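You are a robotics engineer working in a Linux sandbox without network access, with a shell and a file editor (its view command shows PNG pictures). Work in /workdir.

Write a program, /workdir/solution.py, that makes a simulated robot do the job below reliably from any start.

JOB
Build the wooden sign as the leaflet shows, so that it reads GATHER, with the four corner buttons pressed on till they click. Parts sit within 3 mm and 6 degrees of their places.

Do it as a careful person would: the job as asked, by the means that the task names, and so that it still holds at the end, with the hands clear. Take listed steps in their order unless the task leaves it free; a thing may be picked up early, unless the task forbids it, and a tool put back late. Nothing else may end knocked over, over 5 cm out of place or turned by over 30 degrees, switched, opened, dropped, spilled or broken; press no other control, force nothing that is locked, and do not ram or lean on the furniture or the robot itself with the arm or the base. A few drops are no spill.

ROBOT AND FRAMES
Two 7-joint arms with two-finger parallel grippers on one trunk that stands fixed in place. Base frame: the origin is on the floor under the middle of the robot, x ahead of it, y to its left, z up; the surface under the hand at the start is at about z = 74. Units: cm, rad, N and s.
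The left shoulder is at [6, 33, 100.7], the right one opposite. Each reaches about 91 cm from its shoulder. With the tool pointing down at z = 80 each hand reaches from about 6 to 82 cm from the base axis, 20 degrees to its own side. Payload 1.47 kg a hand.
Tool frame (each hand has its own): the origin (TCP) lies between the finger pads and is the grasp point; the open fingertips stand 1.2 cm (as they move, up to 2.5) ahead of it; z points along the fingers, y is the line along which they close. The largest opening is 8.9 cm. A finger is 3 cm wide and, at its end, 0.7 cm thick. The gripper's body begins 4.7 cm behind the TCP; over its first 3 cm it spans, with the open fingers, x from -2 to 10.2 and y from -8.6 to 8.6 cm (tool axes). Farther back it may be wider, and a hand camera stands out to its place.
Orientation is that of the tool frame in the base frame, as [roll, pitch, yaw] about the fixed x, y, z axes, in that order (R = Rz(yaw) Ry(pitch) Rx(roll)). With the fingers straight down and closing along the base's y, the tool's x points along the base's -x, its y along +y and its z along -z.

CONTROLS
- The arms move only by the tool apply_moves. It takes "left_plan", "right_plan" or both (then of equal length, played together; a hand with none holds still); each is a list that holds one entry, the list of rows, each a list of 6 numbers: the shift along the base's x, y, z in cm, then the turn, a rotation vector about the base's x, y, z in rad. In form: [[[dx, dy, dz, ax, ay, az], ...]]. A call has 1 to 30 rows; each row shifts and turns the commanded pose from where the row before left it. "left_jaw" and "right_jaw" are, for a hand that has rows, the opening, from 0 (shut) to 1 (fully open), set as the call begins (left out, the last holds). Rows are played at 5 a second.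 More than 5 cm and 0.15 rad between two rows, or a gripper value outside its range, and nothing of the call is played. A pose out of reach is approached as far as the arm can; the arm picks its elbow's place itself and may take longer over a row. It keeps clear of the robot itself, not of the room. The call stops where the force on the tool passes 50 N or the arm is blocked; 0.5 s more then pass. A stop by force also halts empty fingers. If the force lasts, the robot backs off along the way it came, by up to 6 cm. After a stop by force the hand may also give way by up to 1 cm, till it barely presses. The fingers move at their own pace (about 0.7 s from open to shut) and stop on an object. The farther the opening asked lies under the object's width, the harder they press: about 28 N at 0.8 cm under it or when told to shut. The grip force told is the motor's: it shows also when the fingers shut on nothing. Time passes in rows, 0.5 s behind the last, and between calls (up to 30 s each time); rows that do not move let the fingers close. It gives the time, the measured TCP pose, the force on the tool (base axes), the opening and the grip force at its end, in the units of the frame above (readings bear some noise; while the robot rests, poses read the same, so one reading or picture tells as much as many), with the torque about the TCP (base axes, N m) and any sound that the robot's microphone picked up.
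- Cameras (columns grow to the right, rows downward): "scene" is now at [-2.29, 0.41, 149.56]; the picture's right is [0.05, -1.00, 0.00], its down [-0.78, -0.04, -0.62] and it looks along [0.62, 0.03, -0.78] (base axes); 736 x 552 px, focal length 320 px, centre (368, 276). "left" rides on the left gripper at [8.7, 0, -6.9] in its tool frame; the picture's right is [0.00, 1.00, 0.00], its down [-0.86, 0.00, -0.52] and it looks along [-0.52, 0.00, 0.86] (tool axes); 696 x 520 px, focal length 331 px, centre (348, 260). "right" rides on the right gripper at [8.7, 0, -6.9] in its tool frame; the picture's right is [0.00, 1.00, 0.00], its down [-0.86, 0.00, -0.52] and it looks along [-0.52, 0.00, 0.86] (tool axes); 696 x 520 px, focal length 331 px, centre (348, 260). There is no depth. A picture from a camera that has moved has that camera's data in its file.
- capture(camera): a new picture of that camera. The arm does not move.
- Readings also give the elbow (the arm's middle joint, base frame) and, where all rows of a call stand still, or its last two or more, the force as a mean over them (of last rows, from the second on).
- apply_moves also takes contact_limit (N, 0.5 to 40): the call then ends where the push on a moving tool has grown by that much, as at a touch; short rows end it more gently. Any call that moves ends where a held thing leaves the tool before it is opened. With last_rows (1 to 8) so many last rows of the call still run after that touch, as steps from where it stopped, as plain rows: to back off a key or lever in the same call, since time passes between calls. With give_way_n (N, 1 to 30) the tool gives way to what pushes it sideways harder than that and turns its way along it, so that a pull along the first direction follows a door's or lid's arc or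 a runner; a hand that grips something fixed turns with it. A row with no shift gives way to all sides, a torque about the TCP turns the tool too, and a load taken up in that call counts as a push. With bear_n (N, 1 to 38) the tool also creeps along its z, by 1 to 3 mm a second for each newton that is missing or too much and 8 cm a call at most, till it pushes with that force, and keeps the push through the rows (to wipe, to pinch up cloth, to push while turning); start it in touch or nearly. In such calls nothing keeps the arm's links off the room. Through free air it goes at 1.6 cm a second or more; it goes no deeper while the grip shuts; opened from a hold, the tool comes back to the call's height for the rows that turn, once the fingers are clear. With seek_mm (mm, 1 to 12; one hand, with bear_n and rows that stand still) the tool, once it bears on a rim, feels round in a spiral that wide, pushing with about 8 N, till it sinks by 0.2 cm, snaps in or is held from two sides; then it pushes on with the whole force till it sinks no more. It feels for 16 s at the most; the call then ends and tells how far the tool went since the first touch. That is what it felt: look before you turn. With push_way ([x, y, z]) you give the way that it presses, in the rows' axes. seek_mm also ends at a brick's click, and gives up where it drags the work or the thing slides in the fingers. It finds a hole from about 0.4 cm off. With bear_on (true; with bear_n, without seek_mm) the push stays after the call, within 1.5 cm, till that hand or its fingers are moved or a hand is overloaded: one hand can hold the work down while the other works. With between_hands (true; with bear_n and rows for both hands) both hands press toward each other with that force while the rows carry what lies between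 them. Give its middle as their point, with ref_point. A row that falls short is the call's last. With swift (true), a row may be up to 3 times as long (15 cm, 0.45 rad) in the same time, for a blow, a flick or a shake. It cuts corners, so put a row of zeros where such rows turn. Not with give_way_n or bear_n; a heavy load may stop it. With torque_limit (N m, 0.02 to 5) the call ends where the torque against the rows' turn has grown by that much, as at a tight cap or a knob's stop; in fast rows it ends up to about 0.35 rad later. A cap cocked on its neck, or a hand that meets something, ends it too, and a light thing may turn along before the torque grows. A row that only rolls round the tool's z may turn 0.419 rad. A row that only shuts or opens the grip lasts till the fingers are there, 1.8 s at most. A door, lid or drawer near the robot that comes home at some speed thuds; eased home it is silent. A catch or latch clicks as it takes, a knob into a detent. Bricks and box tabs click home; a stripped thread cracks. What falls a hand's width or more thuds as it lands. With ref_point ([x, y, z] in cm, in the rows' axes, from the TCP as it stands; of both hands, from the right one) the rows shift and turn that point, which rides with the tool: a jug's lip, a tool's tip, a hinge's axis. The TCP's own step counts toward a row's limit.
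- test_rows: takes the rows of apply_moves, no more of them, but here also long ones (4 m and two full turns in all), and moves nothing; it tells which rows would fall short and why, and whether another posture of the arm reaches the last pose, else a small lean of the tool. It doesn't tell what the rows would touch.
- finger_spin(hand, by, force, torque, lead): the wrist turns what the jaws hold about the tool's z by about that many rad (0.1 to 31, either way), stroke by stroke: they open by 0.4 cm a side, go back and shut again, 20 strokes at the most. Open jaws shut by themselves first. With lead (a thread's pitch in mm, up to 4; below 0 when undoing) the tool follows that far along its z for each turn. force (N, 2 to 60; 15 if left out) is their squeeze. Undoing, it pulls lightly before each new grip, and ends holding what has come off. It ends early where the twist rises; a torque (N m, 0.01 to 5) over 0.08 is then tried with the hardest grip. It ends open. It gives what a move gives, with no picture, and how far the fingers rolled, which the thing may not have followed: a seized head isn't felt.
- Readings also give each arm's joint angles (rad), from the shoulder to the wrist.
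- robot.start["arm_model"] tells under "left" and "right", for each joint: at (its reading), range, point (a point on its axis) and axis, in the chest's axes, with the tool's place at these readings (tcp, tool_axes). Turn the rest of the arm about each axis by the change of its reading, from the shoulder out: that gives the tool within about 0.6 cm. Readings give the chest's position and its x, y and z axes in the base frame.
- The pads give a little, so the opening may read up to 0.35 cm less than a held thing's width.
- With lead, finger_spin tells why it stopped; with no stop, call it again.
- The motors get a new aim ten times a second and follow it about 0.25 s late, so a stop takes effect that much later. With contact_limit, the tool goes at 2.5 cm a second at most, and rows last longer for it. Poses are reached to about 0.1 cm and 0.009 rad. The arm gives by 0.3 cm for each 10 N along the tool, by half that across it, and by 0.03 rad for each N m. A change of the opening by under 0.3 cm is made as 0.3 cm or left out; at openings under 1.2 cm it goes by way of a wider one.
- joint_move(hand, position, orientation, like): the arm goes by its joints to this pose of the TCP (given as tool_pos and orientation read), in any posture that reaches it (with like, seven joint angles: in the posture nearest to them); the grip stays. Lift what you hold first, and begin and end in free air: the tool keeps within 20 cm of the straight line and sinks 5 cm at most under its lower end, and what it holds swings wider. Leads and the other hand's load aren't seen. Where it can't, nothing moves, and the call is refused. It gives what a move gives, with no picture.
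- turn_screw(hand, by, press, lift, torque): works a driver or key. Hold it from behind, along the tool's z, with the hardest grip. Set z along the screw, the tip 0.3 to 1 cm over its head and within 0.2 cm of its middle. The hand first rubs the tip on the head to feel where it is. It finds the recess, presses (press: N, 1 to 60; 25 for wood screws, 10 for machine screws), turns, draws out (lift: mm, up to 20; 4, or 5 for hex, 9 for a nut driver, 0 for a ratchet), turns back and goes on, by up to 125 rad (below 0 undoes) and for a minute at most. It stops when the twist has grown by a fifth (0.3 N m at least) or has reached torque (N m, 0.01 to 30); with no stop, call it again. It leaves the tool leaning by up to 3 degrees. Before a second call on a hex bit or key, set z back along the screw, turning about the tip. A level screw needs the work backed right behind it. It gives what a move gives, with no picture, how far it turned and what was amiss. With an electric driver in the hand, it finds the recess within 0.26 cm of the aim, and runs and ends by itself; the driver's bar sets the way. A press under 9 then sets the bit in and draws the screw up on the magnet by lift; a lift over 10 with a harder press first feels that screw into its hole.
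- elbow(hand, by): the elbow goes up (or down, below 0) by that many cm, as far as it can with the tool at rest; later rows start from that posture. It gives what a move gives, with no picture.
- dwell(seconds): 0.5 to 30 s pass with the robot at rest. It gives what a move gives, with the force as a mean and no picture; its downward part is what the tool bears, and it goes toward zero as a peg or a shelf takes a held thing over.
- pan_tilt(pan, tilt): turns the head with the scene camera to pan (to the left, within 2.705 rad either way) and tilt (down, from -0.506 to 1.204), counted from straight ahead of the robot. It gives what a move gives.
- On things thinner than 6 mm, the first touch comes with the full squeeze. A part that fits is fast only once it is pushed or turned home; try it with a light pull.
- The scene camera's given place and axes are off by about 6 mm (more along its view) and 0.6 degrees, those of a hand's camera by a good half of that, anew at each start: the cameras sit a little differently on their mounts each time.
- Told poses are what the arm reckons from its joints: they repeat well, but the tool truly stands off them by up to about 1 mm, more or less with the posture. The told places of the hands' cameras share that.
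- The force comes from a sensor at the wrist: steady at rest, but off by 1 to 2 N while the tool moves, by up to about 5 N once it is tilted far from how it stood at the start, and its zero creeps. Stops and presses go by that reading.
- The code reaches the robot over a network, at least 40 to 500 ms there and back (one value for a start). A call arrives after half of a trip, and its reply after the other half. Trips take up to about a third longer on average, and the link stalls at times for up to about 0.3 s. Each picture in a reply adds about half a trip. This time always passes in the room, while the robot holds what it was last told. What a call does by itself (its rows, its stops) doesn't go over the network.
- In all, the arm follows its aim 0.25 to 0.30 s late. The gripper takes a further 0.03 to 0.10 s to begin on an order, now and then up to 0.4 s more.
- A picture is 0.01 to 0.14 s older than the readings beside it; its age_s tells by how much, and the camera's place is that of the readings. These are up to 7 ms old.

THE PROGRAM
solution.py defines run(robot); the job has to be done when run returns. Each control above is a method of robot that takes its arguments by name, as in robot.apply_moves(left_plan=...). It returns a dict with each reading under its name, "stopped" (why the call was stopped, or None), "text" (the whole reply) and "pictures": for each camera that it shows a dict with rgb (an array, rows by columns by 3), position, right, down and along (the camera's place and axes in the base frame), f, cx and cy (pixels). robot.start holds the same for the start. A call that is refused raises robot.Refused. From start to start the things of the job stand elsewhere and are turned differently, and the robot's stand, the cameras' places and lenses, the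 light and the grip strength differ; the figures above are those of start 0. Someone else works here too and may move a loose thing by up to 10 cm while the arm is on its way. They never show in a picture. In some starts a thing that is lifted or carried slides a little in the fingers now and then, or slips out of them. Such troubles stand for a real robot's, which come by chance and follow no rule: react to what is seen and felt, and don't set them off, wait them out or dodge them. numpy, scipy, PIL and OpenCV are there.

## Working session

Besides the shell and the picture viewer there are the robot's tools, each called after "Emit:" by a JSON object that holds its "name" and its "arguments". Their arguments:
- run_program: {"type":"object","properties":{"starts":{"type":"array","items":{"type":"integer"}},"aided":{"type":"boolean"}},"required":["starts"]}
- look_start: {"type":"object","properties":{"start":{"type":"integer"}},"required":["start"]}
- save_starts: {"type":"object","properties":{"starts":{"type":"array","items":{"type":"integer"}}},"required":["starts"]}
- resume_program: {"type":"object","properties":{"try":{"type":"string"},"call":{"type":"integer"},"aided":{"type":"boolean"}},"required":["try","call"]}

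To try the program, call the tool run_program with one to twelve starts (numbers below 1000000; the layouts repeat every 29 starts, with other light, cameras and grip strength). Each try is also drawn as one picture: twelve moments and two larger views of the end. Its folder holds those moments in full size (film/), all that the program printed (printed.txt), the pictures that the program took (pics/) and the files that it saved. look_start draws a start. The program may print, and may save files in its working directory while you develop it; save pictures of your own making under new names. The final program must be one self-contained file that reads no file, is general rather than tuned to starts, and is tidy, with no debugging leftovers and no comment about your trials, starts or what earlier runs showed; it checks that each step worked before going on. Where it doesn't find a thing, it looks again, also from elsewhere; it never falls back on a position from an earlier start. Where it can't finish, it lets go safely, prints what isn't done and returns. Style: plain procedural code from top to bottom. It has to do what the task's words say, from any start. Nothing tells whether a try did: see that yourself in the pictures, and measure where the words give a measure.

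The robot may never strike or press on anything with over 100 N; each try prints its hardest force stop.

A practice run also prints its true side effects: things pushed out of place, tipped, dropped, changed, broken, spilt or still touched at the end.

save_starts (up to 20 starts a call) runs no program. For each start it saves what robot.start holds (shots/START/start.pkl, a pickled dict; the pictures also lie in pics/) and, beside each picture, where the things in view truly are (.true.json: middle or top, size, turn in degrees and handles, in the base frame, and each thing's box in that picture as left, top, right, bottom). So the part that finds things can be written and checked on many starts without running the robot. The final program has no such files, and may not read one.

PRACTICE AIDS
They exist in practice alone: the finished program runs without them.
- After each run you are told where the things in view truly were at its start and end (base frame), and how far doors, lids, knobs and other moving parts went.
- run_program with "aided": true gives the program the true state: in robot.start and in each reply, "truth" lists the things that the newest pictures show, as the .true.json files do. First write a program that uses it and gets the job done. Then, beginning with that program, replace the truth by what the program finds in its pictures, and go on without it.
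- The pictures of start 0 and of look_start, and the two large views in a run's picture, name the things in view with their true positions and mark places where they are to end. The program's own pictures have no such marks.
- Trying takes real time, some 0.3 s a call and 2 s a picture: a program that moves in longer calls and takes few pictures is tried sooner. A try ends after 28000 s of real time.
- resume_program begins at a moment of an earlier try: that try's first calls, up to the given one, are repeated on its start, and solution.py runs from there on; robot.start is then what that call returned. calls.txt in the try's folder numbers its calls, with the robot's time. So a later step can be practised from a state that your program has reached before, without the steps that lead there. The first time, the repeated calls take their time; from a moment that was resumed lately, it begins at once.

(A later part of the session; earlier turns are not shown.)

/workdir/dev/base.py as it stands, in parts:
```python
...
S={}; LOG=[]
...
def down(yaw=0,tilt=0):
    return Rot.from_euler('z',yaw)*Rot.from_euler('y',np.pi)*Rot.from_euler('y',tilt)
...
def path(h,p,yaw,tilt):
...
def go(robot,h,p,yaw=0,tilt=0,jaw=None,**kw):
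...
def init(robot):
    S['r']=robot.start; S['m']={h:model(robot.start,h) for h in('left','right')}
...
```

Emit:
{"name": "run_program", "arguments": {"starts": [2], "aided": true}}

```text
start 2: the program ran to its end; ended at 142 s after 86 calls; force stops 0; side effects: none; picture: runs/005_start2/film.png
truly, at the start (base frame, cm): sign backer middle [67.6, -4.2, 76.2], turned -91.0 degrees; teal slat middle [63.8, 20.2, 74.5], turned 3.0 degrees; long frame rail middle [47.5, -1.9, 74.8], turned -89.0 degrees; short frame rail middle [69.7, -24.3, 74.8], turned -95.0 degrees; teal slat middle [57.0, 40.9, 74.5], turned -7.0 degrees; long frame rail middle [53.7, -2.5, 74.8], turned -86.0 degrees; short frame rail middle [83.6, -39.1, 74.8], turned 64.0 degrees; red letter middle [52.8, -55.1, 74.8], turned 34.0 degrees; orange letter middle [44.2, -24.7, 74.8], turned 153.0 degrees; yellow letter middle [60.1, -37.4, 74.8], turned -88.0 degrees; green letter middle [69.6, -35.0, 74.8], turned -176.0 degrees; blue letter middle [54.7, -25.4, 74.8], turned 2.0 degrees; purple letter middle [52.0, -31.9, 74.8], turned -78.0 degrees; white slat middle [60.2, 27.9, 74.8], turned 0.0 degrees; gold corner button middle [54.8, -41.3, 74.8], turned 83.0 degrees; gold corner button middle [49.1, -42.9, 74.8], turned -120.0 degrees
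truly, at the end (base frame, cm): sign backer middle [67.6, -4.2, 76.2], turned -91.0 degrees; teal slat middle [63.8, 20.2, 74.5], turned 3.0 degrees; long frame rail middle [47.5, -1.9, 74.8], turned -89.0 degrees; short frame rail middle [69.7, -24.3, 74.8], turned -95.0 degrees; teal slat middle [57.0, 40.9, 74.5], turned -7.0 degrees; long frame rail middle [53.7, -2.5, 74.8], turned -86.0 degrees; short frame rail middle [83.6, -39.1, 74.8], turned 64.0 degrees; red letter middle [52.8, -55.1, 74.8], turned 34.0 degrees; orange letter middle [44.2, -24.7, 74.8], turned 153.0 degrees; yellow letter middle [60.1, -37.4, 74.8], turned -88.0 degrees; green letter middle [69.6, -35.0, 74.8], turned -176.0 degrees; blue letter middle [54.7, -25.4, 74.8], turned 2.0 degrees; purple letter middle [52.0, -31.9, 74.8], turned -78.0 degrees; white slat middle [60.2, 27.9, 74.8], turned 0.0 degrees; gold corner button middle [54.8, -41.3, 74.8], turned 83.0 degrees; gold corner button middle [49.1, -42.9, 74.8], turned -120.0 degrees
0.002  0.005 -0.005] None 109.1 q [0.421, 0.323, -0.323, 1.662, 0.108, 1.182, 0.065] pred [ 0.36  0.31 -0.25  1.67  0.08  1.17  0.09]
go left [54.67 25.01 93.26] 3.14 0.4 err [-0.   -0.02  0.02] [ 0.001 -0.007  0.005] None 111.0 q [0.487, -0.106, -0.312, 2.409, -0.239, 0.445, 0.37] pred [ 0.51 -0.11 -0.33  2.4  -0.23  0.45  0.35]
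go left [55.   15.67 89.77] -1.57 0.5 err [-0.01 -0.07  0.01] [-0.002 -0.002  0.003] None 114.6 q [0.623, 0.417, -0.119, 1.717, -0.4, 1.286, 2.25] pred [ 0.62  0.42 -0.12  1.71 -0.4   1.29  2.25]
go left [55.   24.33 89.77] 1.57 0.5 err [-0.01  0.08  0.06] [ 0.008 -0.003 -0.006] None 120.3 q [0.311, 0.195, -0.344, 2.065, 0.67, 1.023, -2.004] pred [ 0.29  0.2  -0.33  2.07  0.67  1.02 -2.  ]
go left [42.67 28.01 80.26] 3.14 0.4 err [-0.01  0.   -0.08] [-0.001 -0.003  0.001] None 124.0 q [-0.541, -0.105, 0.806, 2.913, 0.319, -0.093, -0.047] pred [-0.53 -0.11  0.78  2.91  0.26 -0.08 -0.01]
go left [52.67 28.01 80.26] 3.14 0.4 err [-0.01  0.01 -0.01] [-0.003 -0.002  0.   ] None 126.3 q [-2.578, -0.187, 2.751, 2.574, 0.251, 0.0, -0.061] pred [-2.57 -0.19  2.73  2.57  0.23  0.   -0.04]
go left [62.67 28.01 80.26] 3.14 0.4 err [0.05 0.06 0.  ] [ 0.003  0.002 -0.002] None 128.0 q [-2.581, -0.45, 2.723, 2.176, 0.545, 0.183, -0.309] pred [-2.75 -0.42  2.87  2.2   0.31  0.15 -0.13]
go left [70.67 24.01 80.26] 3.14 0.4 err [-0.04 -0.07  0.05] [ 0.003  0.002 -0.   ] None 129.7 q [-2.529, -0.686, 2.655, 1.815, 0.571, 0.36, -0.223] pred [-2.57 -0.67  2.7   1.82  0.51  0.34 -0.19]
go left [56.67 12.01 83.26] 3.14 0.4 err [ 0.03 -0.09 -0.04] [-0.008 -0.002  0.   ] None 132.0 q [-1.887, -0.419, 2.34, 2.244, 0.393, 0.258, 0.188] pred [-1.88 -0.42  2.33  2.24  0.38  0.26  0.2 ]
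go left [62.67 12.01 83.26] 3.14 0.4 err [0.08 0.08 0.02] [0.001 0.002 0.   ] None 133.4 q [-2.073, -0.557, 2.44, 2.014, 0.464, 0.358, 0.098] pred [-2.08 -0.55  2.45  2.02  0.45  0.35  0.11]
go left [46.67 12.01 80.26] 3.14 0.4 err [-0.08  0.02 -0.05] [-0.001 -0.003 -0.001] None 135.3 q [-1.473, -0.326, 2.098, 2.578, 0.347, 0.082, 0.353] pred [-1.47 -0.33  2.1   2.57  0.35  0.09  0.35]
go left [55.01 30.1  80.97] -1.57 -0.2 err [ 0.07 -0.11  0.05] [-0.006  0.006 -0.001] None 139.0 q [-2.201, -0.574, 2.108, 2.082, 0.88, 0.974, 0.953] pred [-2.19 -0.57  2.1   2.09  0.88  0.96  0.95]
go left [64.01 12.1  82.97] -1.57 -0.2 err [ 0.02  0.07 -0.03] [ 0.006 -0.002 -0.002] None 141.1 q [-2.185, -0.831, 2.238, 1.578, 0.925, 1.126, 1.344] pred [-2.2  -0.82  2.26  1.58  0.91  1.12  1.35]
```

```bash
cd /workdir; ls runs/005_start2; cut -c1-260 runs/005_start2/printed.txt | head -42; python3 - <<'E'
import pickle,cv2,numpy as np
L=pickle.load(open('runs/005_start2/log.pkl','rb'))
print([(i,l['h'],l['tag']) for i,l in enumerate(L)])
ims=[]
for i,l in enumerate(L):
    im=cv2.resize(l['pic']['rgb'][...,::-1],None,fx=.4,fy=.4,interpolation=cv2.INTER_AREA);cv2.putText(im,str(i),(5,18),0,.6,(0,255,255),2);ims.append(im)
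while len(ims)%7: ims.append(ims[0]*0)
cv2.imwrite('dev/a.png',np.vstack([np.hstack(ims[i:i+7]) for i in range(0,len(ims),7)]))
E
```

```text
calls.txt
film
film.png
log.pkl
pics
printed.txt
solution.py
[{'name': 'sign backer', 'centre': [67.6, -4.2, 76.2], 'size': [32.0, 15.0, 4.4], 'yaw': -91.0, 'tilt': 0, 'foot_top_z': [74.0, 78.4]}, {'name': 'teal slat', 'centre': [63.8, 20.2, 74.5], 'size': [32.0, 4.9, 1.0], 'yaw': 3.0, 'tilt': 0, 'foot_top_z': [74.0, 75
{'stopped': None, 'text': 'taken', 'taken': '', 'truth': [{'name': 'sign backer', 'centre': [67.6, -4.2, 76.2], 'size': [32.0, 15.0, 4.4], 'yaw': -91.0, 'tilt': 0, 'foot_top_z': [74.0, 78.4]}, {'name': 'teal slat', 'centre': [63.8, 20.2, 74.5], 'size': [32.0, 
go left [ 40  35 105] 0 0 err [0.   0.02 0.  ] [-0.004  0.    -0.002] None 2.2 q [0.569, -0.55, -0.487, 2.243, -0.248, 1.4, -2.955] pred [ 0.57 -0.55 -0.49  2.24 -0.25  1.4  -2.95]
go right [ 53.7 -25.   98.1] 0 0 err [ 0.02 -0.02 -0.02] [-0.002  0.004 -0.001] None 4.0 q [1.943, -0.311, -1.646, 1.941, -0.335, 1.201, -2.723] pred [ 1.96 -0.21 -1.71  1.95 -0.23  1.17 -2.8 ]
go right [ 59.33 -25.    94.77] 0 0.5 err [0.04 0.05 0.03] [-0.001 -0.001  0.001] None 6.2 q [2.806, -0.942, -2.175, 0.969, -0.518, 1.981, -2.693] pred [ 2.82 -0.93 -2.22  0.97 -0.49  1.97 -2.71]
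go right [ 55.01 -18.7   96.1 ] -1.57 0 err [ 0.05 -0.11  0.06] [-0.004 -0.004 -0.001] None 9.7 q [2.545, -0.229, -2.187, 1.885, -0.211, 1.129, -1.136] pred [ 2.51 -0.25 -2.14  1.88 -0.23  1.13 -1.12]
go right [ 55.01 -31.3   96.1 ] 1.57 0 err [-0.04  0.15  0.05] [0.002 0.004 0.001] None 15.4 q [2.443, -0.103, -2.381, 1.967, -0.077, 1.103, 1.667] pred [ 2.59 -0.09 -2.53  1.97 -0.06  1.1   1.65]
go right [ 61.3  -24.99  96.1 ] 3.14 0 err [ 0.09 -0.09 -0.05] [ 0.008 -0.007  0.002] None 18.9 q [2.569, -0.422, -2.283, 1.669, -0.333, 1.199, 0.361] pred [ 2.52 -0.45 -2.21  1.66 -0.38  1.22  0.4 ]
go right [ 54.67 -24.99  93.26] 3.14 0.4 err [-0.    0.05  0.04] [-0.005  0.007 -0.006] None 20.8 q [2.335, 0.178, -2.152, 2.398, 0.143, 0.459, 0.093] pred [ 2.34  0.18 -2.16  2.41  0.16  0.45  0.07]
go right [ 55.   -24.33  89.77] -1.57 0.5 err [ 0.03 -0.04  0.09] [0.004 0.005 0.003] None 24.3 q [2.461, -0.241, -2.44, 2.079, 0.442, 0.932, -1.843] pred [ 2.52 -0.23 -2.5   2.08  0.46  0.93 -1.86]
go right [ 55.   -15.67  89.77] 1.57 0.5 err [-0.02  0.09  0.1 ] [-0.003 -0.001 -0.002] None 30.0 q [2.93, -0.628, -2.187, 1.663, -0.862, 1.552, 2.536] pred [ 3.04 -0.55 -2.35  1.68 -0.77  1.48  2.48]
go right [ 48.97 -55.09  79.27] 3.14 0.5 err [ 0.07  0.11 -0.03] [-0.     0.006  0.003] None 33.5 q [1.412, -0.609, -2.142, 2.41, -1.244, 0.127, 0.314] pred [ 1.43 -0.59 -2.17  2.42 -1.23  0.1   0.31]
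go right [ 52.8  -51.27  79.27] 1.57 0.5 err [-0.12 -0.07 -0.01] [-0.001  0.003 -0.004] None 37.0 q [2.133, -0.527, -2.288, 2.135, -1.203, 0.963, 2.224] pred [ 2.19 -0.5  -2.36  2.14 -1.17  0.92  2.21]
go right [ 40.37 -24.69  79.27] 3.14 0.5 err [ 0.05 -0.06  0.04] [-0.001 -0.006  0.005] None 40.7 q [2.089, 0.059, -1.974, 2.667, -2.311, 0.009, 2.433] pred [ 2.1   0.06 -2.    2.67 -2.26  0.01  2.38]
unreachable [ 44.20344565 -20.8730693   79.27367814] 1.57 0.5 24.773803779307627
go right [ 56.27 -37.39  79.27] 3.14 0.5 err [-0.09  0.02  0.01] [-0.001  0.001 -0.002] None 44.3 q [2.185, -0.442, -2.449, 2.318, -1.578, 0.101, 1.176] pred [ 2.11 -0.47 -2.37  2.31 -1.6   0.14  1.17]
go right [ 60.1  -33.57  79.27] 1.57 0.5 err [ 0.05  0.   -0.07] [ 0.002 -0.005 -0.001] None 48.6 q [2.681, -0.696, -2.395, 1.82, -1.054, 1.192, 2.388] pred [ 2.73 -0.67 -2.45  1.82 -1.01  1.17  2.37]
go right [ 65.77 -34.99  79.27] 3.14 0.5 err [0.07 0.07 0.09] [-0.007  0.003 -0.005] None 52.9 q [2.238, -0.745, -2.285, 2.011, -1.435, 0.389, 0.986] pred [ 2.24 -0.75 -2.29  2.01 -1.44  0.37  0.98]
go right [ 69.6  -31.17  79.27] 1.57 0.5 err [-0.06 -0.09  0.02] [-0.004 -0.006  0.006] None 57.4 q [2.875, -0.988, -2.412, 1.311, -1.115, 1.382, 2.258] pred [ 2.91 -0.97 -2.47  1.3  -1.06  1.36  2.24]
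go right [ 50.87 -25.39  79.27] 3.14 0.5 err [-0.1  -0.05 -0.05] [-0.     0.003  0.003] None 61.2 q [2.157, -0.38, -2.122, 2.473, -1.768, 0.288, 1.618] pred [ 2.18 -0.37 -2.14  2.47 -1.77  0.28  1.63]
go right [ 54.7  -21.57  79.27] 1.57 0.5 err [ 0.06  0.   -0.03] [ 0.001  0.007 -0.008] None 64.8 q [2.81, -0.724, -2.253, 1.857, -1.014, 1.33, 2.613] pred [ 2.81 -0.72 -2.26  1.87 -1.02  1.32  2.61]
go right [ 48.17 -31.89  79.27] 3.14 0.5 err [0.01 0.08 0.01] [ 0.001 -0.003  0.004] None 68.3 q [1.984, -0.279, -2.166, 2.532, -1.967, 0.113, 1.682] pred [ 1.97 -0.28 -2.15  2.54 -1.95  0.12  1.66]
unreachable [ 52.00344565 -28.0730693   79.27367814] 1.57 0.5 18.428327983585884
go right [ 55.67 -17.99  83.26] 3.14 0.4 err [-0.01 -0.02 -0.04] [ 0.003  0.009 -0.004] None 71.0 q [2.368, -0.447, -2.072, 2.276, -1.154, 0.497, 1.187] pred [ 2.39 -0.43 -2.1   2.28 -1.15  0.48  1.19]
go right [ 61.67 -17.99  83.26] 3.14 0.4 err [-0.01 -0.09 -0.07] [-0.003 -0.005  0.005] None 72.5 q [2.485, -0.614, -2.154, 2.063, -1.197, 0.599, 1.122] pred [ 2.49 -0.61 -2.16  2.06 -1.18  0.6   1.12]
go right [ 46.67 -14.99  80.26] 3.14 0.4 err [0.02 0.03 0.05] [ 0.004 -0.001  0.001] None 75.2 q [2.402, -0.276, -2.044, 2.508, -1.304, 0.367, 1.508] pred [ 2.39 -0.28 -2.03  2.51 -1.31  0.38  1.51]
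go right [ 62.67 -23.99  80.26] 3.14 0.4 err [-0.03  0.05  0.  ] [-0.003 -0.001 -0.002] None 78.1 q [2.424, -0.653, -2.241, 2.072, -1.258, 0.511, 1.07] pred [ 2.41 -0.66 -2.23  2.07 -1.26  0.52  1.06]
go right [ 61.01 -20.1   82.97] 1.57 -0.2 err [ 0.03 -0.06  0.04] [-0.003 -0.004 -0.003] None 82.4 q [2.512, -0.684, -2.218, 1.85, -0.452, 0.848, 2.035] pred [ 2.51 -0.69 -2.21  1.85 -0.45  0.85  2.03]
go right [ 70.01 -20.1   82.97] 1.57 -0.2 err [-0.04  0.02 -0.04] [ 0.008  0.005 -0.001] None 84.2 q [2.728, -0.939, -2.311, 1.36, -0.499, 1.065, 1.977] pred [ 2.74 -0.93 -2.33  1.36 -0.49  1.06  1.97]
go right [ 40 -35 105] 0 0 err [ 0.01 -0.09  0.09] [-0.006  0.002  0.004] None 92.8 q [1.621, -1.278, -0.85, 2.145, -0.89, 1.96, -2.272] pred [ 1.63 -1.29 -0.85  2.15 -0.89  1.96 -2.26]
go left [53.7 25.  98.1] 0 0 err [ 0.05 -0.02  0.04] [0.002 0.001 0.001] None 94.6 q [0.688, 0.049, -0.531, 1.95, 0.026, 1.152, -2.995] pred [ 0.71  0.04 -0.55  1.96  0.02  1.15 -2.99]
go left [59.33 25.   94.77] 0 0.5 err [0.03 0.02 0.23] [-0.003 -0.01   0.002] None 96.4 q [0.187, 0.745, -0.122, 1.007, 0.127, 1.883, -3.058] pred [ 0.38  0.8  -0.49  0.98  0.34  1.93 -3.17]
go left [55.01 18.7  96.1 ] 1.57 0 err [-0.05 -0.03 -0.29] [-0.009  0.002 -0.001] None 100.0 q [0.492, 0.145, -0.223, 1.897, 0.045, 1.103, -1.319] pred [ 0.54  0.15 -0.27  1.89  0.04  1.11 -1.32]
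go left [55.01 31.3  96.1 ] -1.57 0 err [-0.02  0.01 -0.1 ] [ 0.003 -0.004 -0.003] None 105.6 q [0.445, 0.079, -0.421, 1.977, 0.033, 1.089, 1.58] pred [ 0.5   0.08 -0.48  1.97  0.04  1.1   1.57]
go left [61.3  25.01 96.1 ] 3.14 0 err [0.03 0.03 0.06] [ 0.002  0.005 -0.005] None 109.1 q [0.421, 0.323, -0.323, 1.662, 0.108, 1.182, 0.065] pred [ 0.36  0.31 -0.25  1.67  0.08  1.17  0.09]
go left [54.67 25.01 93.26] 3.14 0.4 err [-0.   -0.02  0.02] [ 0.001 -0.007  0.005] None 111.0 q [0.487, -0.106, -0.312, 2.409, -0.239, 0.445, 0.37] pred [ 0.51 -0.11 -0.33  2.4  -0.23  0.45  0.35]
go left [55.   15.67 89.77] -1.57 0.5 err [-0.01 -0.07  0.01] [-0.002 -0.002  0.003] None 114.6 q [0.623, 0.417, -0.119, 1.717, -0.4, 1.286, 2.25] pred [ 0.62  0.42 -0.12  1.71 -0.4   1.29  2.25]
go left [55.   24.33 89.77] 1.57 0.5 err [-0.01  0.08  0.06] [ 0.008 -0.003 -0.006] None 120.3 q [0.311, 0.195, -0.344, 2.065, 0.67, 1.023, -2.004] pred [ 0.29  0.2  -0.33  2.07  0.67  1.02 -2.  ]
go left [42.67 28.01 80.26] 3.14 0.4 err [-0.01  0.   -0.08] [-0.001 -0.003  0.001] None 124.0 q [-0.541, -0.105, 0.806, 2.913, 0.319, -0.093, -0.047] pred [-0.53 -0.11  0.78  2.91  0.26 -0.08 -0.01]
go left [52.67 28.01 80.26] 3.14 0.4 err [-0.01  0.01 -0.01] [-0.003 -0.002  0.   ] None 126.3 q [-2.578, -0.187, 2.751, 2.574, 0.251, 0.0, -0.061] pred [-2.57 -0.19  2.73  2.57  0.23  0.   -0.04]
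go left [62.67 28.01 80.26] 3.14 0.4 err [0.05 0.06 0.  ] [ 0.003  0.002 -0.002] None 128.0 q [-2.581, -0.45, 2.723, 2.176, 0.545, 0.183, -0.309] pred [-2.75 -0.42  2.87  2.2   0.31  0.15 -0.13]
go left [70.67 24.01 80.26] 3.14 0.4 err [-0.04 -0.07  0.05] [ 0.003  0.002 -0.   ] None 129.7 q [-2.529, -0.686, 2.655, 1.815, 0.571, 0.36, -0.223] pred [-2.57 -0.67  2.7   1.82  0.51  0.34 -0.19]
[(0, 'right', ''), (1, 'right', 'cal'), (2, 'right', 'cal'), (3, 'right', 'cal'), (4, 'right', 'cal'), (5, 'right', 'cal'), (6, 'right', 'cal'), (7, 'right', 'cal'), (8, 'right', 'cal'), (9, 'right', 'red'), (10, 'right', 'red'), (11, 'right', 'orange'), (12, 'right', 'yellow'), (13, 'right', 'yellow'), (14, 'right', 'green'), (15, 'right', 'green'), (16, 'right', 'blue'), (17, 'right', 'blue'), (18, 'right', 'purple'), (19, 'right', 'part'), (20, 'right', 'part'), (21, 'right', 'part'), (22, 'right', 'part'), (23, 'right', 'post'), (24, 'right', 'post'), (25, 'left', 'cal'), (26, 'left', 'cal'), (27, 'left', 'cal'), (28, 'left', 'cal'), (29, 'left', 'cal'), (30, 'left', 'cal'), (31, 'left', 'cal'), (32, 'left', 'cal'), (33, 'left', 'part'), (34, 'left', 'part'), (35, 'left', 'part'), (36, 'left', 'part'), (37, 'left', 'part'), (38, 'left', 'part'), (39, 'left', 'part'), (40, 'left', 'peg'), (41, 'left', 'post')]
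```

View /workdir/dev/a.png

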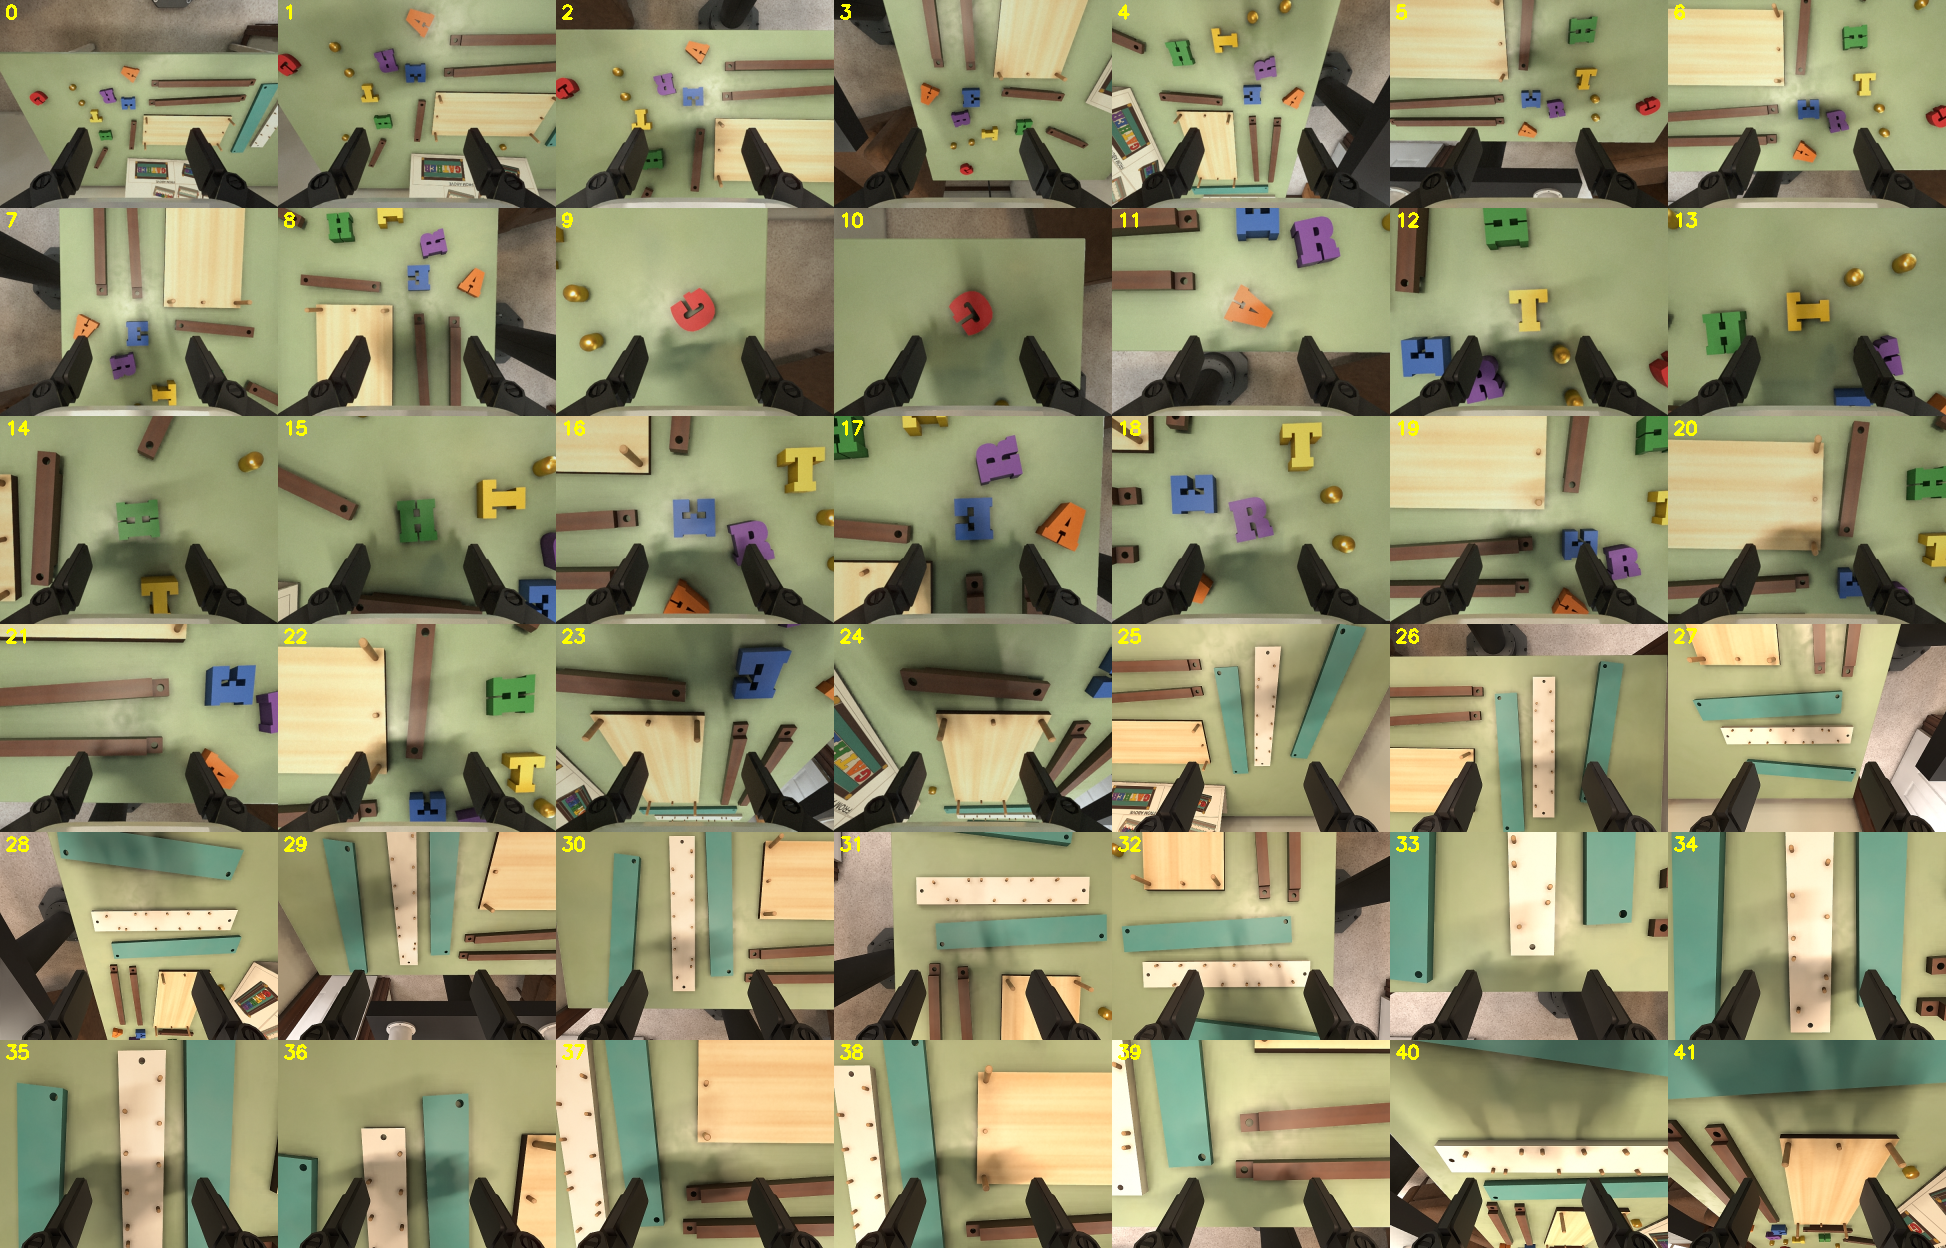

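```bash
cd /workdir; python3 - <<'E'
import pickle,cv2,numpy as np
L=pickle.load(open('runs/005_start2/log.pkl','rb'))
def crop(i,x,y,w=60,s=5):
    im=L[i]['pic']['rgb'][...,::-1]; im=cv2.copyMakeBorder(im,w,w,w,w,0)
    return cv2.resize(im[y:y+2*w,x:x+2*w],None,fx=4,fy=4,interpolation=cv2.INTER_CUBIC)
ims=[crop(23,350,260),crop(23,235,250),crop(16,185,100),crop(22,230,70),crop(40,260,320),crop(33,350,270),crop(33,390,140),crop(33,570,200),crop(21,400,160),crop(22,340,310),crop(12,430,365),crop(9,50,220)]
cv2.imwrite('dev/a.png',np.vstack([np.hstack(ims[i:i+4]) for i in range(0,len(ims),4)]))
E
```

```text
(no output)
```

View /workdir/dev/a.png

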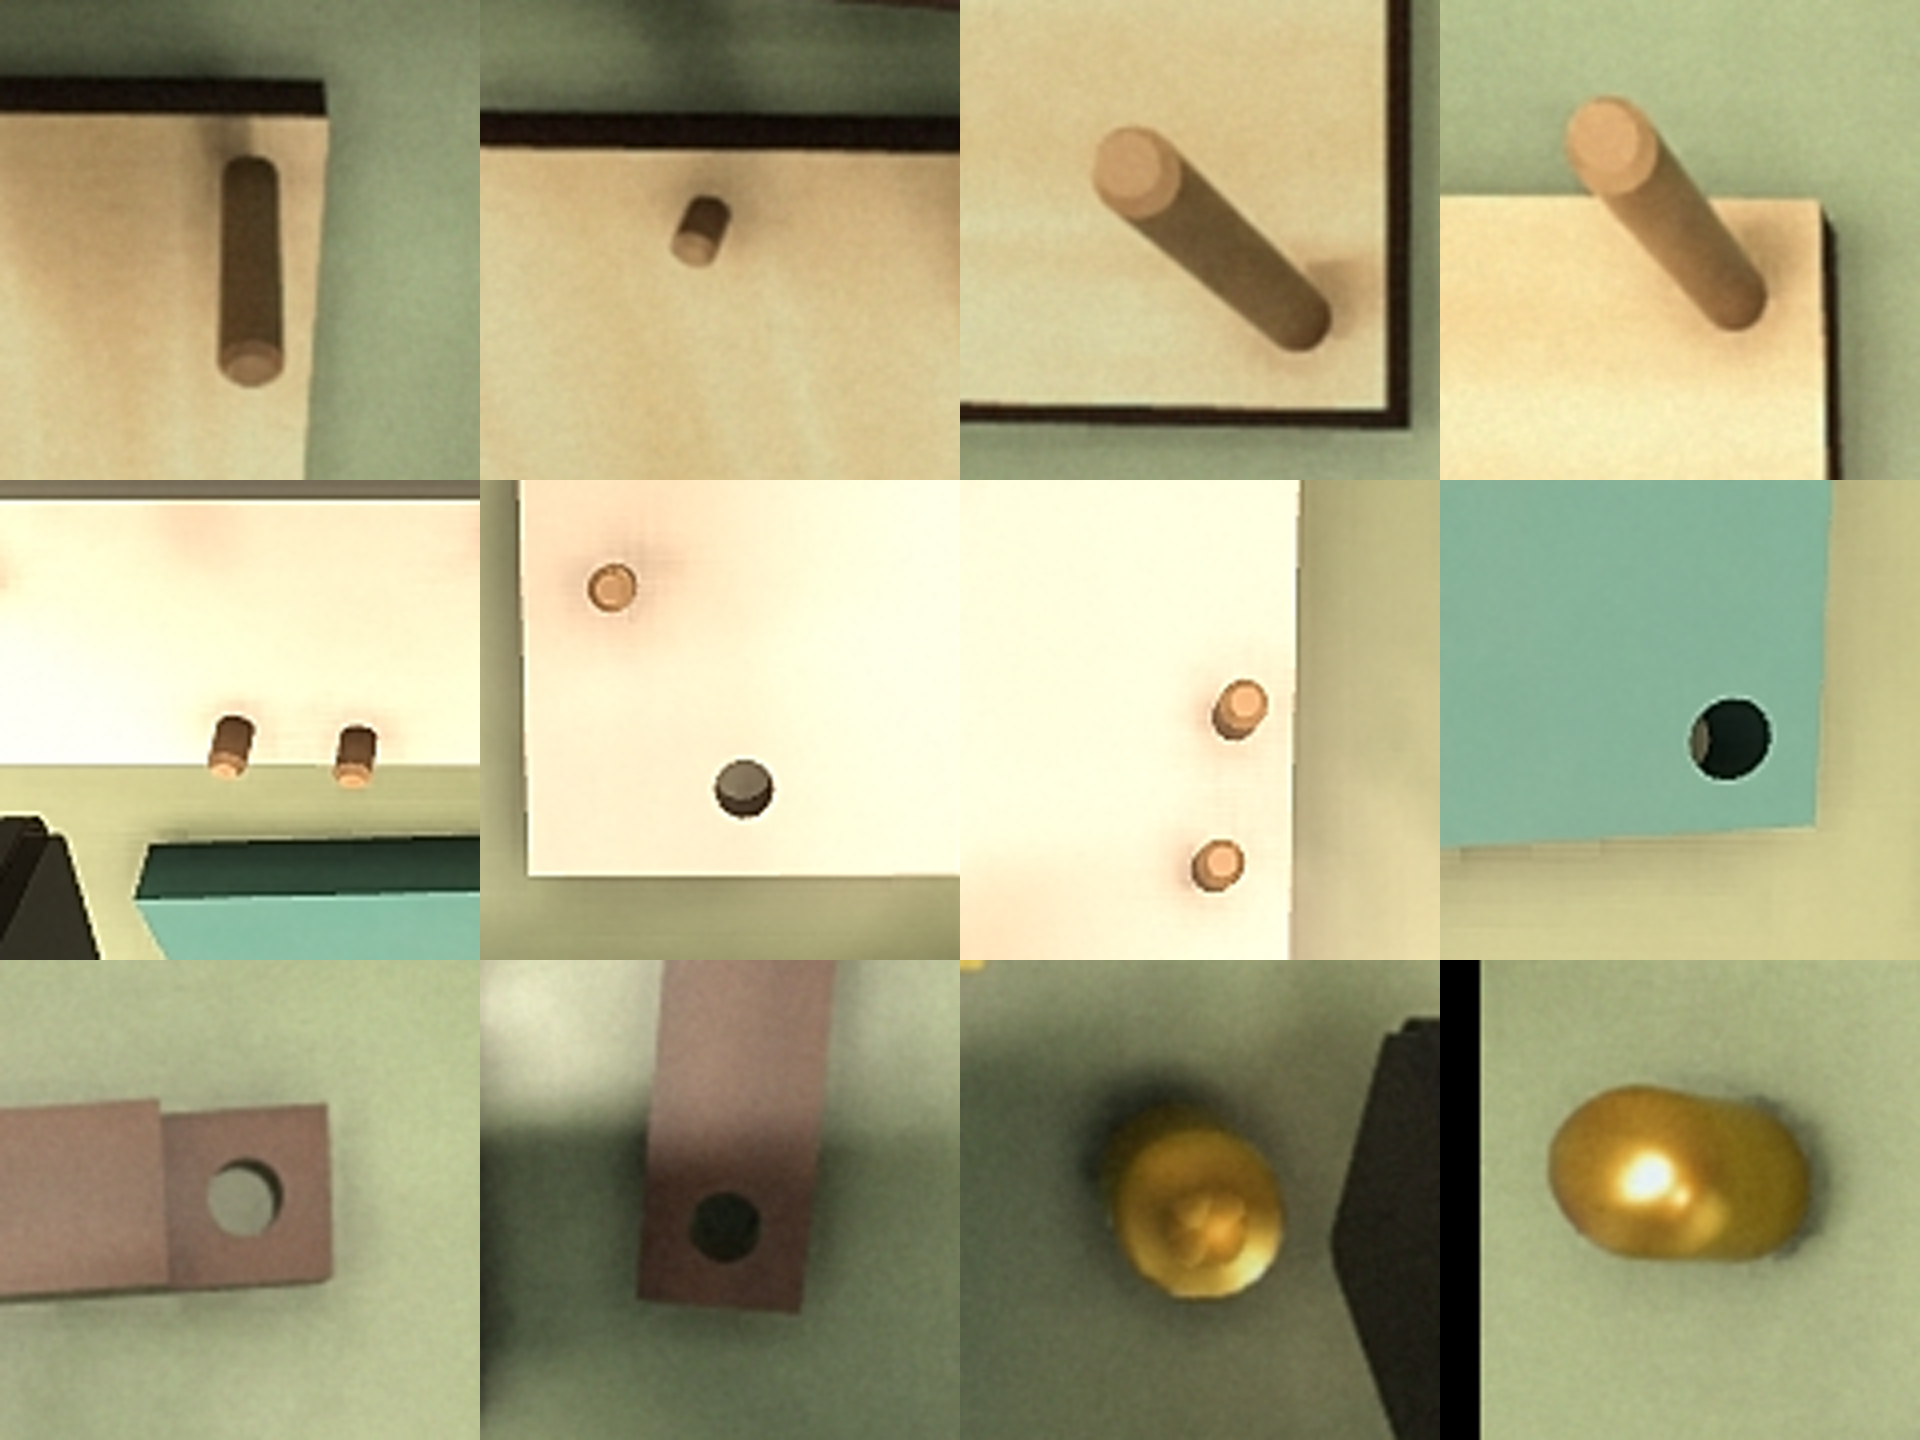

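```bash
cd /workdir; cat > dev/vis0.py <<'E'
import numpy as np, cv2, pickle
from scipy.spatial.transform import Rotation as Rot
from scipy.ndimage import map_coordinates
def frame(R=np.eye(3),p=(0,0,0)):
    T=np.eye(4);T[:3,:3]=R;T[:3,3]=p;return T
def flat(x,y,z,a): return frame(Rot.from_euler('z',a).as_matrix(),(x,y,z))
def twist(v): return frame(Rot.from_rotvec(v[3:]).as_matrix(),v[:3])
inv=np.linalg.inv
def tf(T,P): return np.asarray(P)@T[:3,:3].T+T[:3,3]
def told(pic): return frame(Rot.from_matrix(np.c_[pic['right'],pic['down'],pic['along']]).as_matrix(),pic['position'])
def tool(r,h): return frame(Rot.from_euler('xyz',r[h+'_orientation']).as_matrix(),r[h+'_tool_pos'])
E
python3 - <<'E'
import sys;sys.path.insert(0,'dev')
from vis0 import *
np.set_printoptions(precision=4,suppress=True,linewidth=150)
L=pickle.load(open('runs/005_start2/log.pkl','rb'))
for h in('left','right'):
    M=[inv(tool(l['r'],h))@told(l['pic']) for l in L if l['h']==h]
    v=np.array([np.r_[m[:3,3],Rot.from_matrix(m[:3,:3]@M[0][:3,:3].T).as_rotvec()] for m in M]);print(M[0],v.mean(0),v.std(0),sep='\n')
E
```

```text
[[-0.0007 -0.8559 -0.5172  8.6769]
 [ 1.      0.0001 -0.0017 -0.0139]
 [ 0.0015 -0.5172  0.8559 -6.8514]
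 [ 0.      0.      0.      1.    ]]
[ 8.6531 -0.0164 -6.8481 -0.0019  0.0002 -0.001 ]
[0.0585 0.037  0.067  0.0012 0.0024 0.0011]
[[ 0.0018 -0.8559 -0.5171  8.66  ]
 [ 1.      0.0017  0.0008 -0.0346]
 [ 0.0002 -0.5171  0.8559 -6.94  ]
 [ 0.      0.      0.      1.    ]]
[ 8.6679  0.0106 -6.9125  0.0004  0.0002  0.0011]
[0.0346 0.0379 0.0321 0.0015 0.001  0.0011]
```

```bash
cd /workdir; cat dev/base.py dev/vis0.py > solution.py; cat >> solution.py <<'E'
def run(robot):
    np.set_printoptions(precision=4,suppress=True,linewidth=170)
    init(robot); h='right'
    N=frame(np.array([[0,-.8559,-.5171],[1,0,0],[0,-.5171,.8559]]),[8.7,0,-6.9])
    def show(tag,T,G):
        print('   ',tag,T[:3,3]-G[:3,3],Rot.from_matrix(T[:3,:3]@G[:3,:3].T).as_rotvec())
    for p,yaw in(([55,-20,90],-1.5),([60,-10,84],-2.5),([50,-30,84],-1.0)):
        G=frame(down(yaw).as_matrix(),p)
        r=go(robot,h,p,yaw,0)
        show('move',tool(r,h),G)
        for k in range(2):
            c=robot.capture(camera=h); show('cam ',told(c['pictures'][h])@inv(N),G)
            r=robot.dwell(seconds=.5); S['r']=r; show('dwell',tool(r,h),G)
        for k in range(4):
            T=tool(S['r'],h); row=np.r_[G[:3,3]-T[:3,3],Rot.from_matrix(G[:3,:3]@T[:3,:3].T).as_rotvec()]
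            r=robot.apply_moves(right_plan=[[row.tolist()]+[[0]*6]*(k%2*3)]); S['r']=r; show('corr',tool(r,h),G)
            r=robot.dwell(seconds=.5); S['r']=r; show('dwell',tool(r,h),G)
        for k in range(3):
            r=robot.apply_moves(right_plan=[[[0]*6]*2]); S['r']=r; show('zero',tool(r,h),G)
        r=robot.apply_moves(right_plan=[[[0,0,-.5,0,0,0]]*6],contact_limit=5); S['r']=r; show('down',tool(r,h),G)
        r=robot.dwell(seconds=.5); S['r']=r; show('dwell',tool(r,h),G)
    print(r['text'])
    print(robot.test_rows(right_plan=[[[40,0,0,0,0,0]]]))
    r=robot.joint_move(hand='right',position=[55,-20,95],orientation=[3.1416,0,0],like=[3,-.5,-3,1.8,0,1,0]);print(r['text'])
    r=robot.elbow(hand='right',by=5);print(r['text'])
E
```

```text
(no output)
```

Emit:
{"name": "run_program", "arguments": {"starts": [2]}}

```text
start 2: the program ran to its end; ended at 72 s after 57 calls; force stops 0; side effects: none; picture: runs/006_start2/film.png
truly, at the start (base frame, cm): sign backer middle [67.6, -4.2, 76.2], turned -91.0 degrees; teal slat middle [63.8, 20.2, 74.5], turned 3.0 degrees; long frame rail middle [47.5, -1.9, 74.8], turned -89.0 degrees; short frame rail middle [69.7, -24.3, 74.8], turned -95.0 degrees; teal slat middle [57.0, 40.9, 74.5], turned -7.0 degrees; long frame rail middle [53.7, -2.5, 74.8], turned -86.0 degrees; short frame rail middle [83.6, -39.1, 74.8], turned 64.0 degrees; red letter middle [52.8, -55.1, 74.8], turned 34.0 degrees; orange letter middle [44.2, -24.7, 74.8], turned 153.0 degrees; yellow letter middle [60.1, -37.4, 74.8], turned -88.0 degrees; green letter middle [69.6, -35.0, 74.8], turned -176.0 degrees; blue letter middle [54.7, -25.4, 74.8], turned 2.0 degrees; purple letter middle [52.0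, -31.9, 74.8], turned -78.0 degrees; white slat middle [60.2, 27.9, 74.8], turned 0.0 degrees; gold corner button middle [54.8, -41.3, 74.8], turned 83.0 degrees; gold corner button middle [49.1, -42.9, 74.8], turned -120.0 degrees
truly, at the end (base frame, cm): sign backer middle [67.6, -4.2, 76.2], turned -91.0 degrees; teal slat middle [63.8, 20.2, 74.5], turned 3.0 degrees; long frame rail middle [47.5, -1.9, 74.8], turned -89.0 degrees; short frame rail middle [69.7, -24.3, 74.8], turned -95.0 degrees; teal slat middle [57.0, 40.9, 74.5], turned -7.0 degrees; long frame rail middle [53.7, -2.5, 74.8], turned -86.0 degrees; short frame rail middle [83.6, -39.1, 74.8], turned 64.0 degrees; red letter middle [52.8, -55.1, 74.8], turned 34.0 degrees; orange letter middle [44.2, -24.7, 74.8], turned 153.0 degrees; yellow letter middle [60.1, -37.4, 74.8], turned -88.0 degrees; green letter middle [69.6, -35.0, 74.8], turned -176.0 degrees; blue letter middle [54.7, -25.4, 74.8], turned 2.0 degrees; purple letter middle [52.0, -31.9, 74.8], turned -78.0 degrees; white slat middle [60.2, 27.9, 74.8], turned 0.0 degrees; gold corner button middle [54.8, -41.3, 74.8], turned 83.0 degrees; gold corner button middle [49.1, -42.9, 74.8], turned -120.0 degrees
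idth: 8.87
left_finger_force: 0.0
left_joint angles: [0.773, -0.314, -0.136, 2.072, -0.042, 1.381, -2.489]
left_elbow: [3.61, 36.4, 130.21]
right_tool_pos: [50.0, -30.0, 81.0]
right_orientation: [3.138, 0.004, 2.138]
right_wrist_force: [-0.2, -0.2, 0.2]
right_mean force: [-0.19, -0.2, 0.24]
right_torque: [0.04, -0.03, 0.0]
right_grip_width: 8.87
right_finger_force: 0.1
right_joint angles: [1.045, 0.295, -0.972, 2.334, 0.394, 0.672, -2.358]
right_elbow: [15.51, -25.31, 127.9]
chest position: [-0.0, 0.01, 100.69]
chest axes: [[1.0, 0.0, 0.0], [0.0, 1.0, 0.0], [0.0, 0.0, 1.0]]
head pan, tilt: [-0.035, 0.871]
{'stopped': None, 'text': 'right hand would fall short: row 1 (row 1: the arm is stretched; short by 11.7 cm and 0.0 rad; no clear posture reaches the last pose from here)', 'right hand would fall short': 'row 1 (row 1: the arm is stretched; short by 11.7 cm and 0.0 rad; no clear posture reaches the last pose from here)', 'pictures': {}}
t: 71.1
left_tool_pos: [37.67, 10.69, 106.62]
left_orientation: [-3.142, 0.0, -3.141]
left_wrist_force: [0.0, 0.1, 0.0]
left_torque: [0.0, 0.01, 0.0]
left_grip_width: 8.87
left_finger_force: 0.0
left_joint angles: [0.773, -0.314, -0.136, 2.072, -0.042, 1.381, -2.489]
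left_elbow: [3.61, 36.4, 130.21]
right_tool_pos: [54.99, -20.0, 94.98]
right_orientation: [3.138, 0.0, -0.002]
right_wrist_force: [-0.2, -0.4, 0.2]
right_torque: [0.07, -0.03, 0.01]
right_grip_width: 8.87
right_finger_force: 0.1
right_joint angles: [2.906, -0.159, -2.616, 1.923, -0.094, 1.084, 0.33]
right_elbow: [15.51, -32.6, 128.91]
chest position: [-0.01, 0.01, 100.69]
chest axes: [[1.0, 0.0, 0.0001], [0.0, 1.0, 0.0], [-0.0001, 0.0, 1.0]]
head pan, tilt: [-0.035, 0.871]
t: 72.2
left_tool_pos: [37.67, 10.69, 106.62]
left_orientation: [-3.142, 0.0, -3.141]
left_wrist_force: [0.1, 0.0, -0.1]
left_torque: [0.01, 0.02, 0.0]
left_grip_width: 8.87
left_finger_force: 0.1
left_joint angles: [0.773, -0.314, -0.136, 2.072, -0.042, 1.381, -2.489]
left_elbow: [3.61, 36.4, 130.21]
right_tool_pos: [54.99, -20.0, 94.99]
right_orientation: [3.138, 0.0, -0.002]
right_wrist_force: [0.0, -0.5, 0.1]
right_torque: [0.08, 0.0, 0.0]
right_grip_width: 8.87
right_finger_force: 0.0
right_joint angles: [2.906, -0.159, -2.616, 1.923, -0.093, 1.082, 0.33]
right_elbow: [15.51, -32.6, 128.91]
right hand out of reach, approached as far as the arm can: row 1
chest position: [-0.0, 0.01, 100.69]
chest axes: [[1.0, 0.0, 0.0], [0.0, 1.0, 0.0], [0.0, 0.0, 1.0]]
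head pan, tilt: [-0.035, 0.871]
```

```bash
cd /workdir; head -57 runs/006_start2/printed.txt | cut -c1-150
```

```text
go right [ 55 -20  90] -1.5 0 err [0.11 0.07 0.08] [-0.     0.002  0.003] None 2.9 q [1.213, 0.365, -1.044, 1.981, 0.375, 1.005, -1.651] pred [ 1.24  
    move [0.11 0.07 0.08] [-0.0001  0.0016  0.0034]
    cam  [ 0.1082 -0.0127  0.0404] [0.0022 0.0003 0.0005]
    dwell [0.09 0.07 0.04] [0.0019 0.0017 0.0034]
    cam  [ 0.087  -0.0128  0.0539] [0.0006 0.0013 0.0024]
    dwell [0.09 0.07 0.04] [-0.0001  0.0016  0.0034]
    corr [-0.04 -0.05  0.04] [0.0019 0.0017 0.0034]
    dwell [-0.03 -0.05  0.04] [-0.0001  0.0016  0.0034]
    corr [-0.03  0.1  -0.07] [-0.0001  0.0016 -0.0066]
    dwell [-0.04  0.1  -0.07] [-0.0001  0.0016 -0.0066]
    corr [ 0.04 -0.02  0.02] [ 0.0005 -0.0066  0.0024]
    dwell [ 0.06 -0.02  0.03] [ 0.0005 -0.0066  0.0024]
    corr [-0.01 -0.03  0.02] [-0.0001  0.0016  0.0024]
    dwell [-0.01 -0.03  0.02] [0.0019 0.0017 0.0024]
    zero [-0.01 -0.03  0.02] [0.0019 0.0017 0.0024]
    zero [-0.01 -0.03  0.02] [0.0019 0.0017 0.0024]
    zero [-0.01 -0.03  0.02] [0.0019 0.0017 0.0024]
    down [-0.04 -0.03 -3.01] [-0.0001  0.0016  0.0024]
    dwell [-0.05 -0.03 -3.01] [0.0019 0.0017 0.0024]
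go right [ 60 -10  84] -2.5 0 err [-0.01 -0.03  0.  ] [ 0.001  0.001 -0.007] None 24.8 q [1.154, 0.785, -0.972, 1.66, 0.719, 1.094, -0.667] pred [ 1.1
    move [-0.01 -0.03  0.  ] [ 0.0013  0.0009 -0.0066]
    cam  [-0.028  -0.0709  0.0112] [-0.0005  0.0013 -0.0056]
    dwell [ 0.   -0.02 -0.01] [-0.0007  0.002  -0.0046]
    cam  [-0.0325 -0.0751  0.0188] [-0.0002  0.0011 -0.0048]
    dwell [ 0.   -0.02 -0.01] [-0.0007  0.002  -0.0046]
    corr [ 0.   -0.03 -0.01] [-0.0017  0.0012  0.0044]
    dwell [ 0.   -0.02 -0.01] [-0.0017  0.0012  0.0044]
    corr [ 0.   -0.03 -0.01] [-0.0015  0.0014 -0.0046]
    dwell [ 0.   -0.03 -0.01] [-0.0015  0.0014 -0.0046]
    corr [0.02 0.08 0.  ] [-0.0015  0.0014  0.0044]
    dwell [0.03 0.07 0.  ] [-0.0015  0.0014  0.0044]
    corr [ 0.   -0.03  0.02] [ 0.0078 -0.0079 -0.0046]
    dwell [ 0.   -0.03  0.02] [ 0.0078 -0.0079 -0.0046]
    zero [ 0.   -0.03  0.02] [ 0.0078 -0.0079 -0.0046]
    zero [ 0.   -0.03  0.02] [ 0.0078 -0.0079 -0.0046]
    zero [ 0.   -0.03  0.02] [ 0.0078 -0.0079 -0.0046]
    down [-0.01 -0.04 -2.94] [ 0.0078 -0.0079 -0.0046]
    dwell [-0.01 -0.03 -2.92] [ 0.0078 -0.0079 -0.0046]
go right [ 50 -30  84] -1.0 0 err [-0.06 -0.05 -0.04] [-0.001 -0.005  0.   ] None 47.5 q [1.108, 0.19, -1.047, 2.325, 0.246, 0.731, -2.257] pred [ 1.1
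    move [-0.06 -0.05 -0.04] [-0.0014 -0.0052  0.0004]
    cam  [-0.0597 -0.1201 -0.0232] [-0.0016 -0.0033 -0.0018]
    dwell [-0.05 -0.02 -0.04] [-0.0017 -0.003  -0.0036]
    cam  [-0.0395 -0.0985 -0.0209] [-0.002  -0.0031 -0.0029]
    dwell [-0.05 -0.02 -0.04] [-0.0017 -0.003  -0.0036]
    corr [ 0.03 -0.03  0.09] [-0.0017 -0.003   0.0054]
    dwell [ 0.03 -0.03  0.08] [-0.0017 -0.003   0.0054]
    corr [ 0.01 -0.02 -0.05] [-0.0003  0.0041 -0.0036]
    dwell [ 0.01 -0.02 -0.05] [-0.0003  0.0041 -0.0036]
    corr [-0.02 -0.01  0.06] [-0.0003  0.0041  0.0074]
    dwell [-0.02 -0.01  0.06] [-0.0003  0.0041  0.0054]
    corr [-0.02  0.   -0.04] [-0.0014 -0.0052 -0.0036]
    dwell [-0.02 -0.01 -0.04] [-0.0014 -0.0052 -0.0036]
    zero [-0.02 -0.01 -0.04] [-0.0014 -0.0052 -0.0036]
    zero [-0.02 -0.01 -0.04] [-0.0014 -0.0052 -0.0036]
    zero [-0.02 -0.01 -0.04] [-0.0014 -0.0052 -0.0036]
    down [-0.02  0.   -3.03] [-0.0014 -0.0052 -0.0036]
    dwell [ 0.  0. -3.] [-0.0014 -0.0052 -0.0036]
```

```bash
cd /workdir; cat dev/base.py dev/vis0.py > solution.py; cat >> solution.py <<'E'
def run(robot):
    np.set_printoptions(precision=4,suppress=True,linewidth=170)
    init(robot); h='right'
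    N=frame(np.array([[0,-.8559,-.5171],[1,0,0],[0,-.5171,.8559]]),[8.7,0,-6.9])
    def show(tag,T,G):
        print('   ',tag,T[:3,3]-G[:3,3],Rot.from_matrix(T[:3,:3]@G[:3,:3].T).as_rotvec(),S['r']['t'])
    def cam(G):
        c=robot.capture(camera=h); show('cam  ',told(c['pictures'][h])@inv(N),G)
    for p,yaw in(([55,-20,84],-1.5),([60,-10,82],-3.5)):
        G=frame(down(yaw).as_matrix(),p)
        r=go(robot,h,p,yaw,0)
        for k in range(6):
            G2=frame(down(yaw+.002*k).as_matrix(),np.array(p)+[.03*k,0,0])
            r=robot.joint_move(hand=h,position=G2[:3,3].tolist(),orientation=Rot.from_matrix(G2[:3,:3]).as_euler('xyz').tolist(),like=S['r'][h+'_joint angles']);S['r']=r
            show('jm%d  '%k,tool(r,h),G); cam(G)
            if k==0: cam(G); cam(G)
        for k in range(2):
            r=robot.apply_moves(right_plan=[[[0,0,-.3,0,0,0]]*3],contact_limit=5); S['r']=r; show('down ',tool(r,h),G); cam(G)
        for k in range(8):
            r=robot.apply_moves(right_plan=[[[0.03,0,0,0,0,0.002]]]); S['r']=r; show('step ',tool(r,h),G)
E
```

```text
(no output)
```

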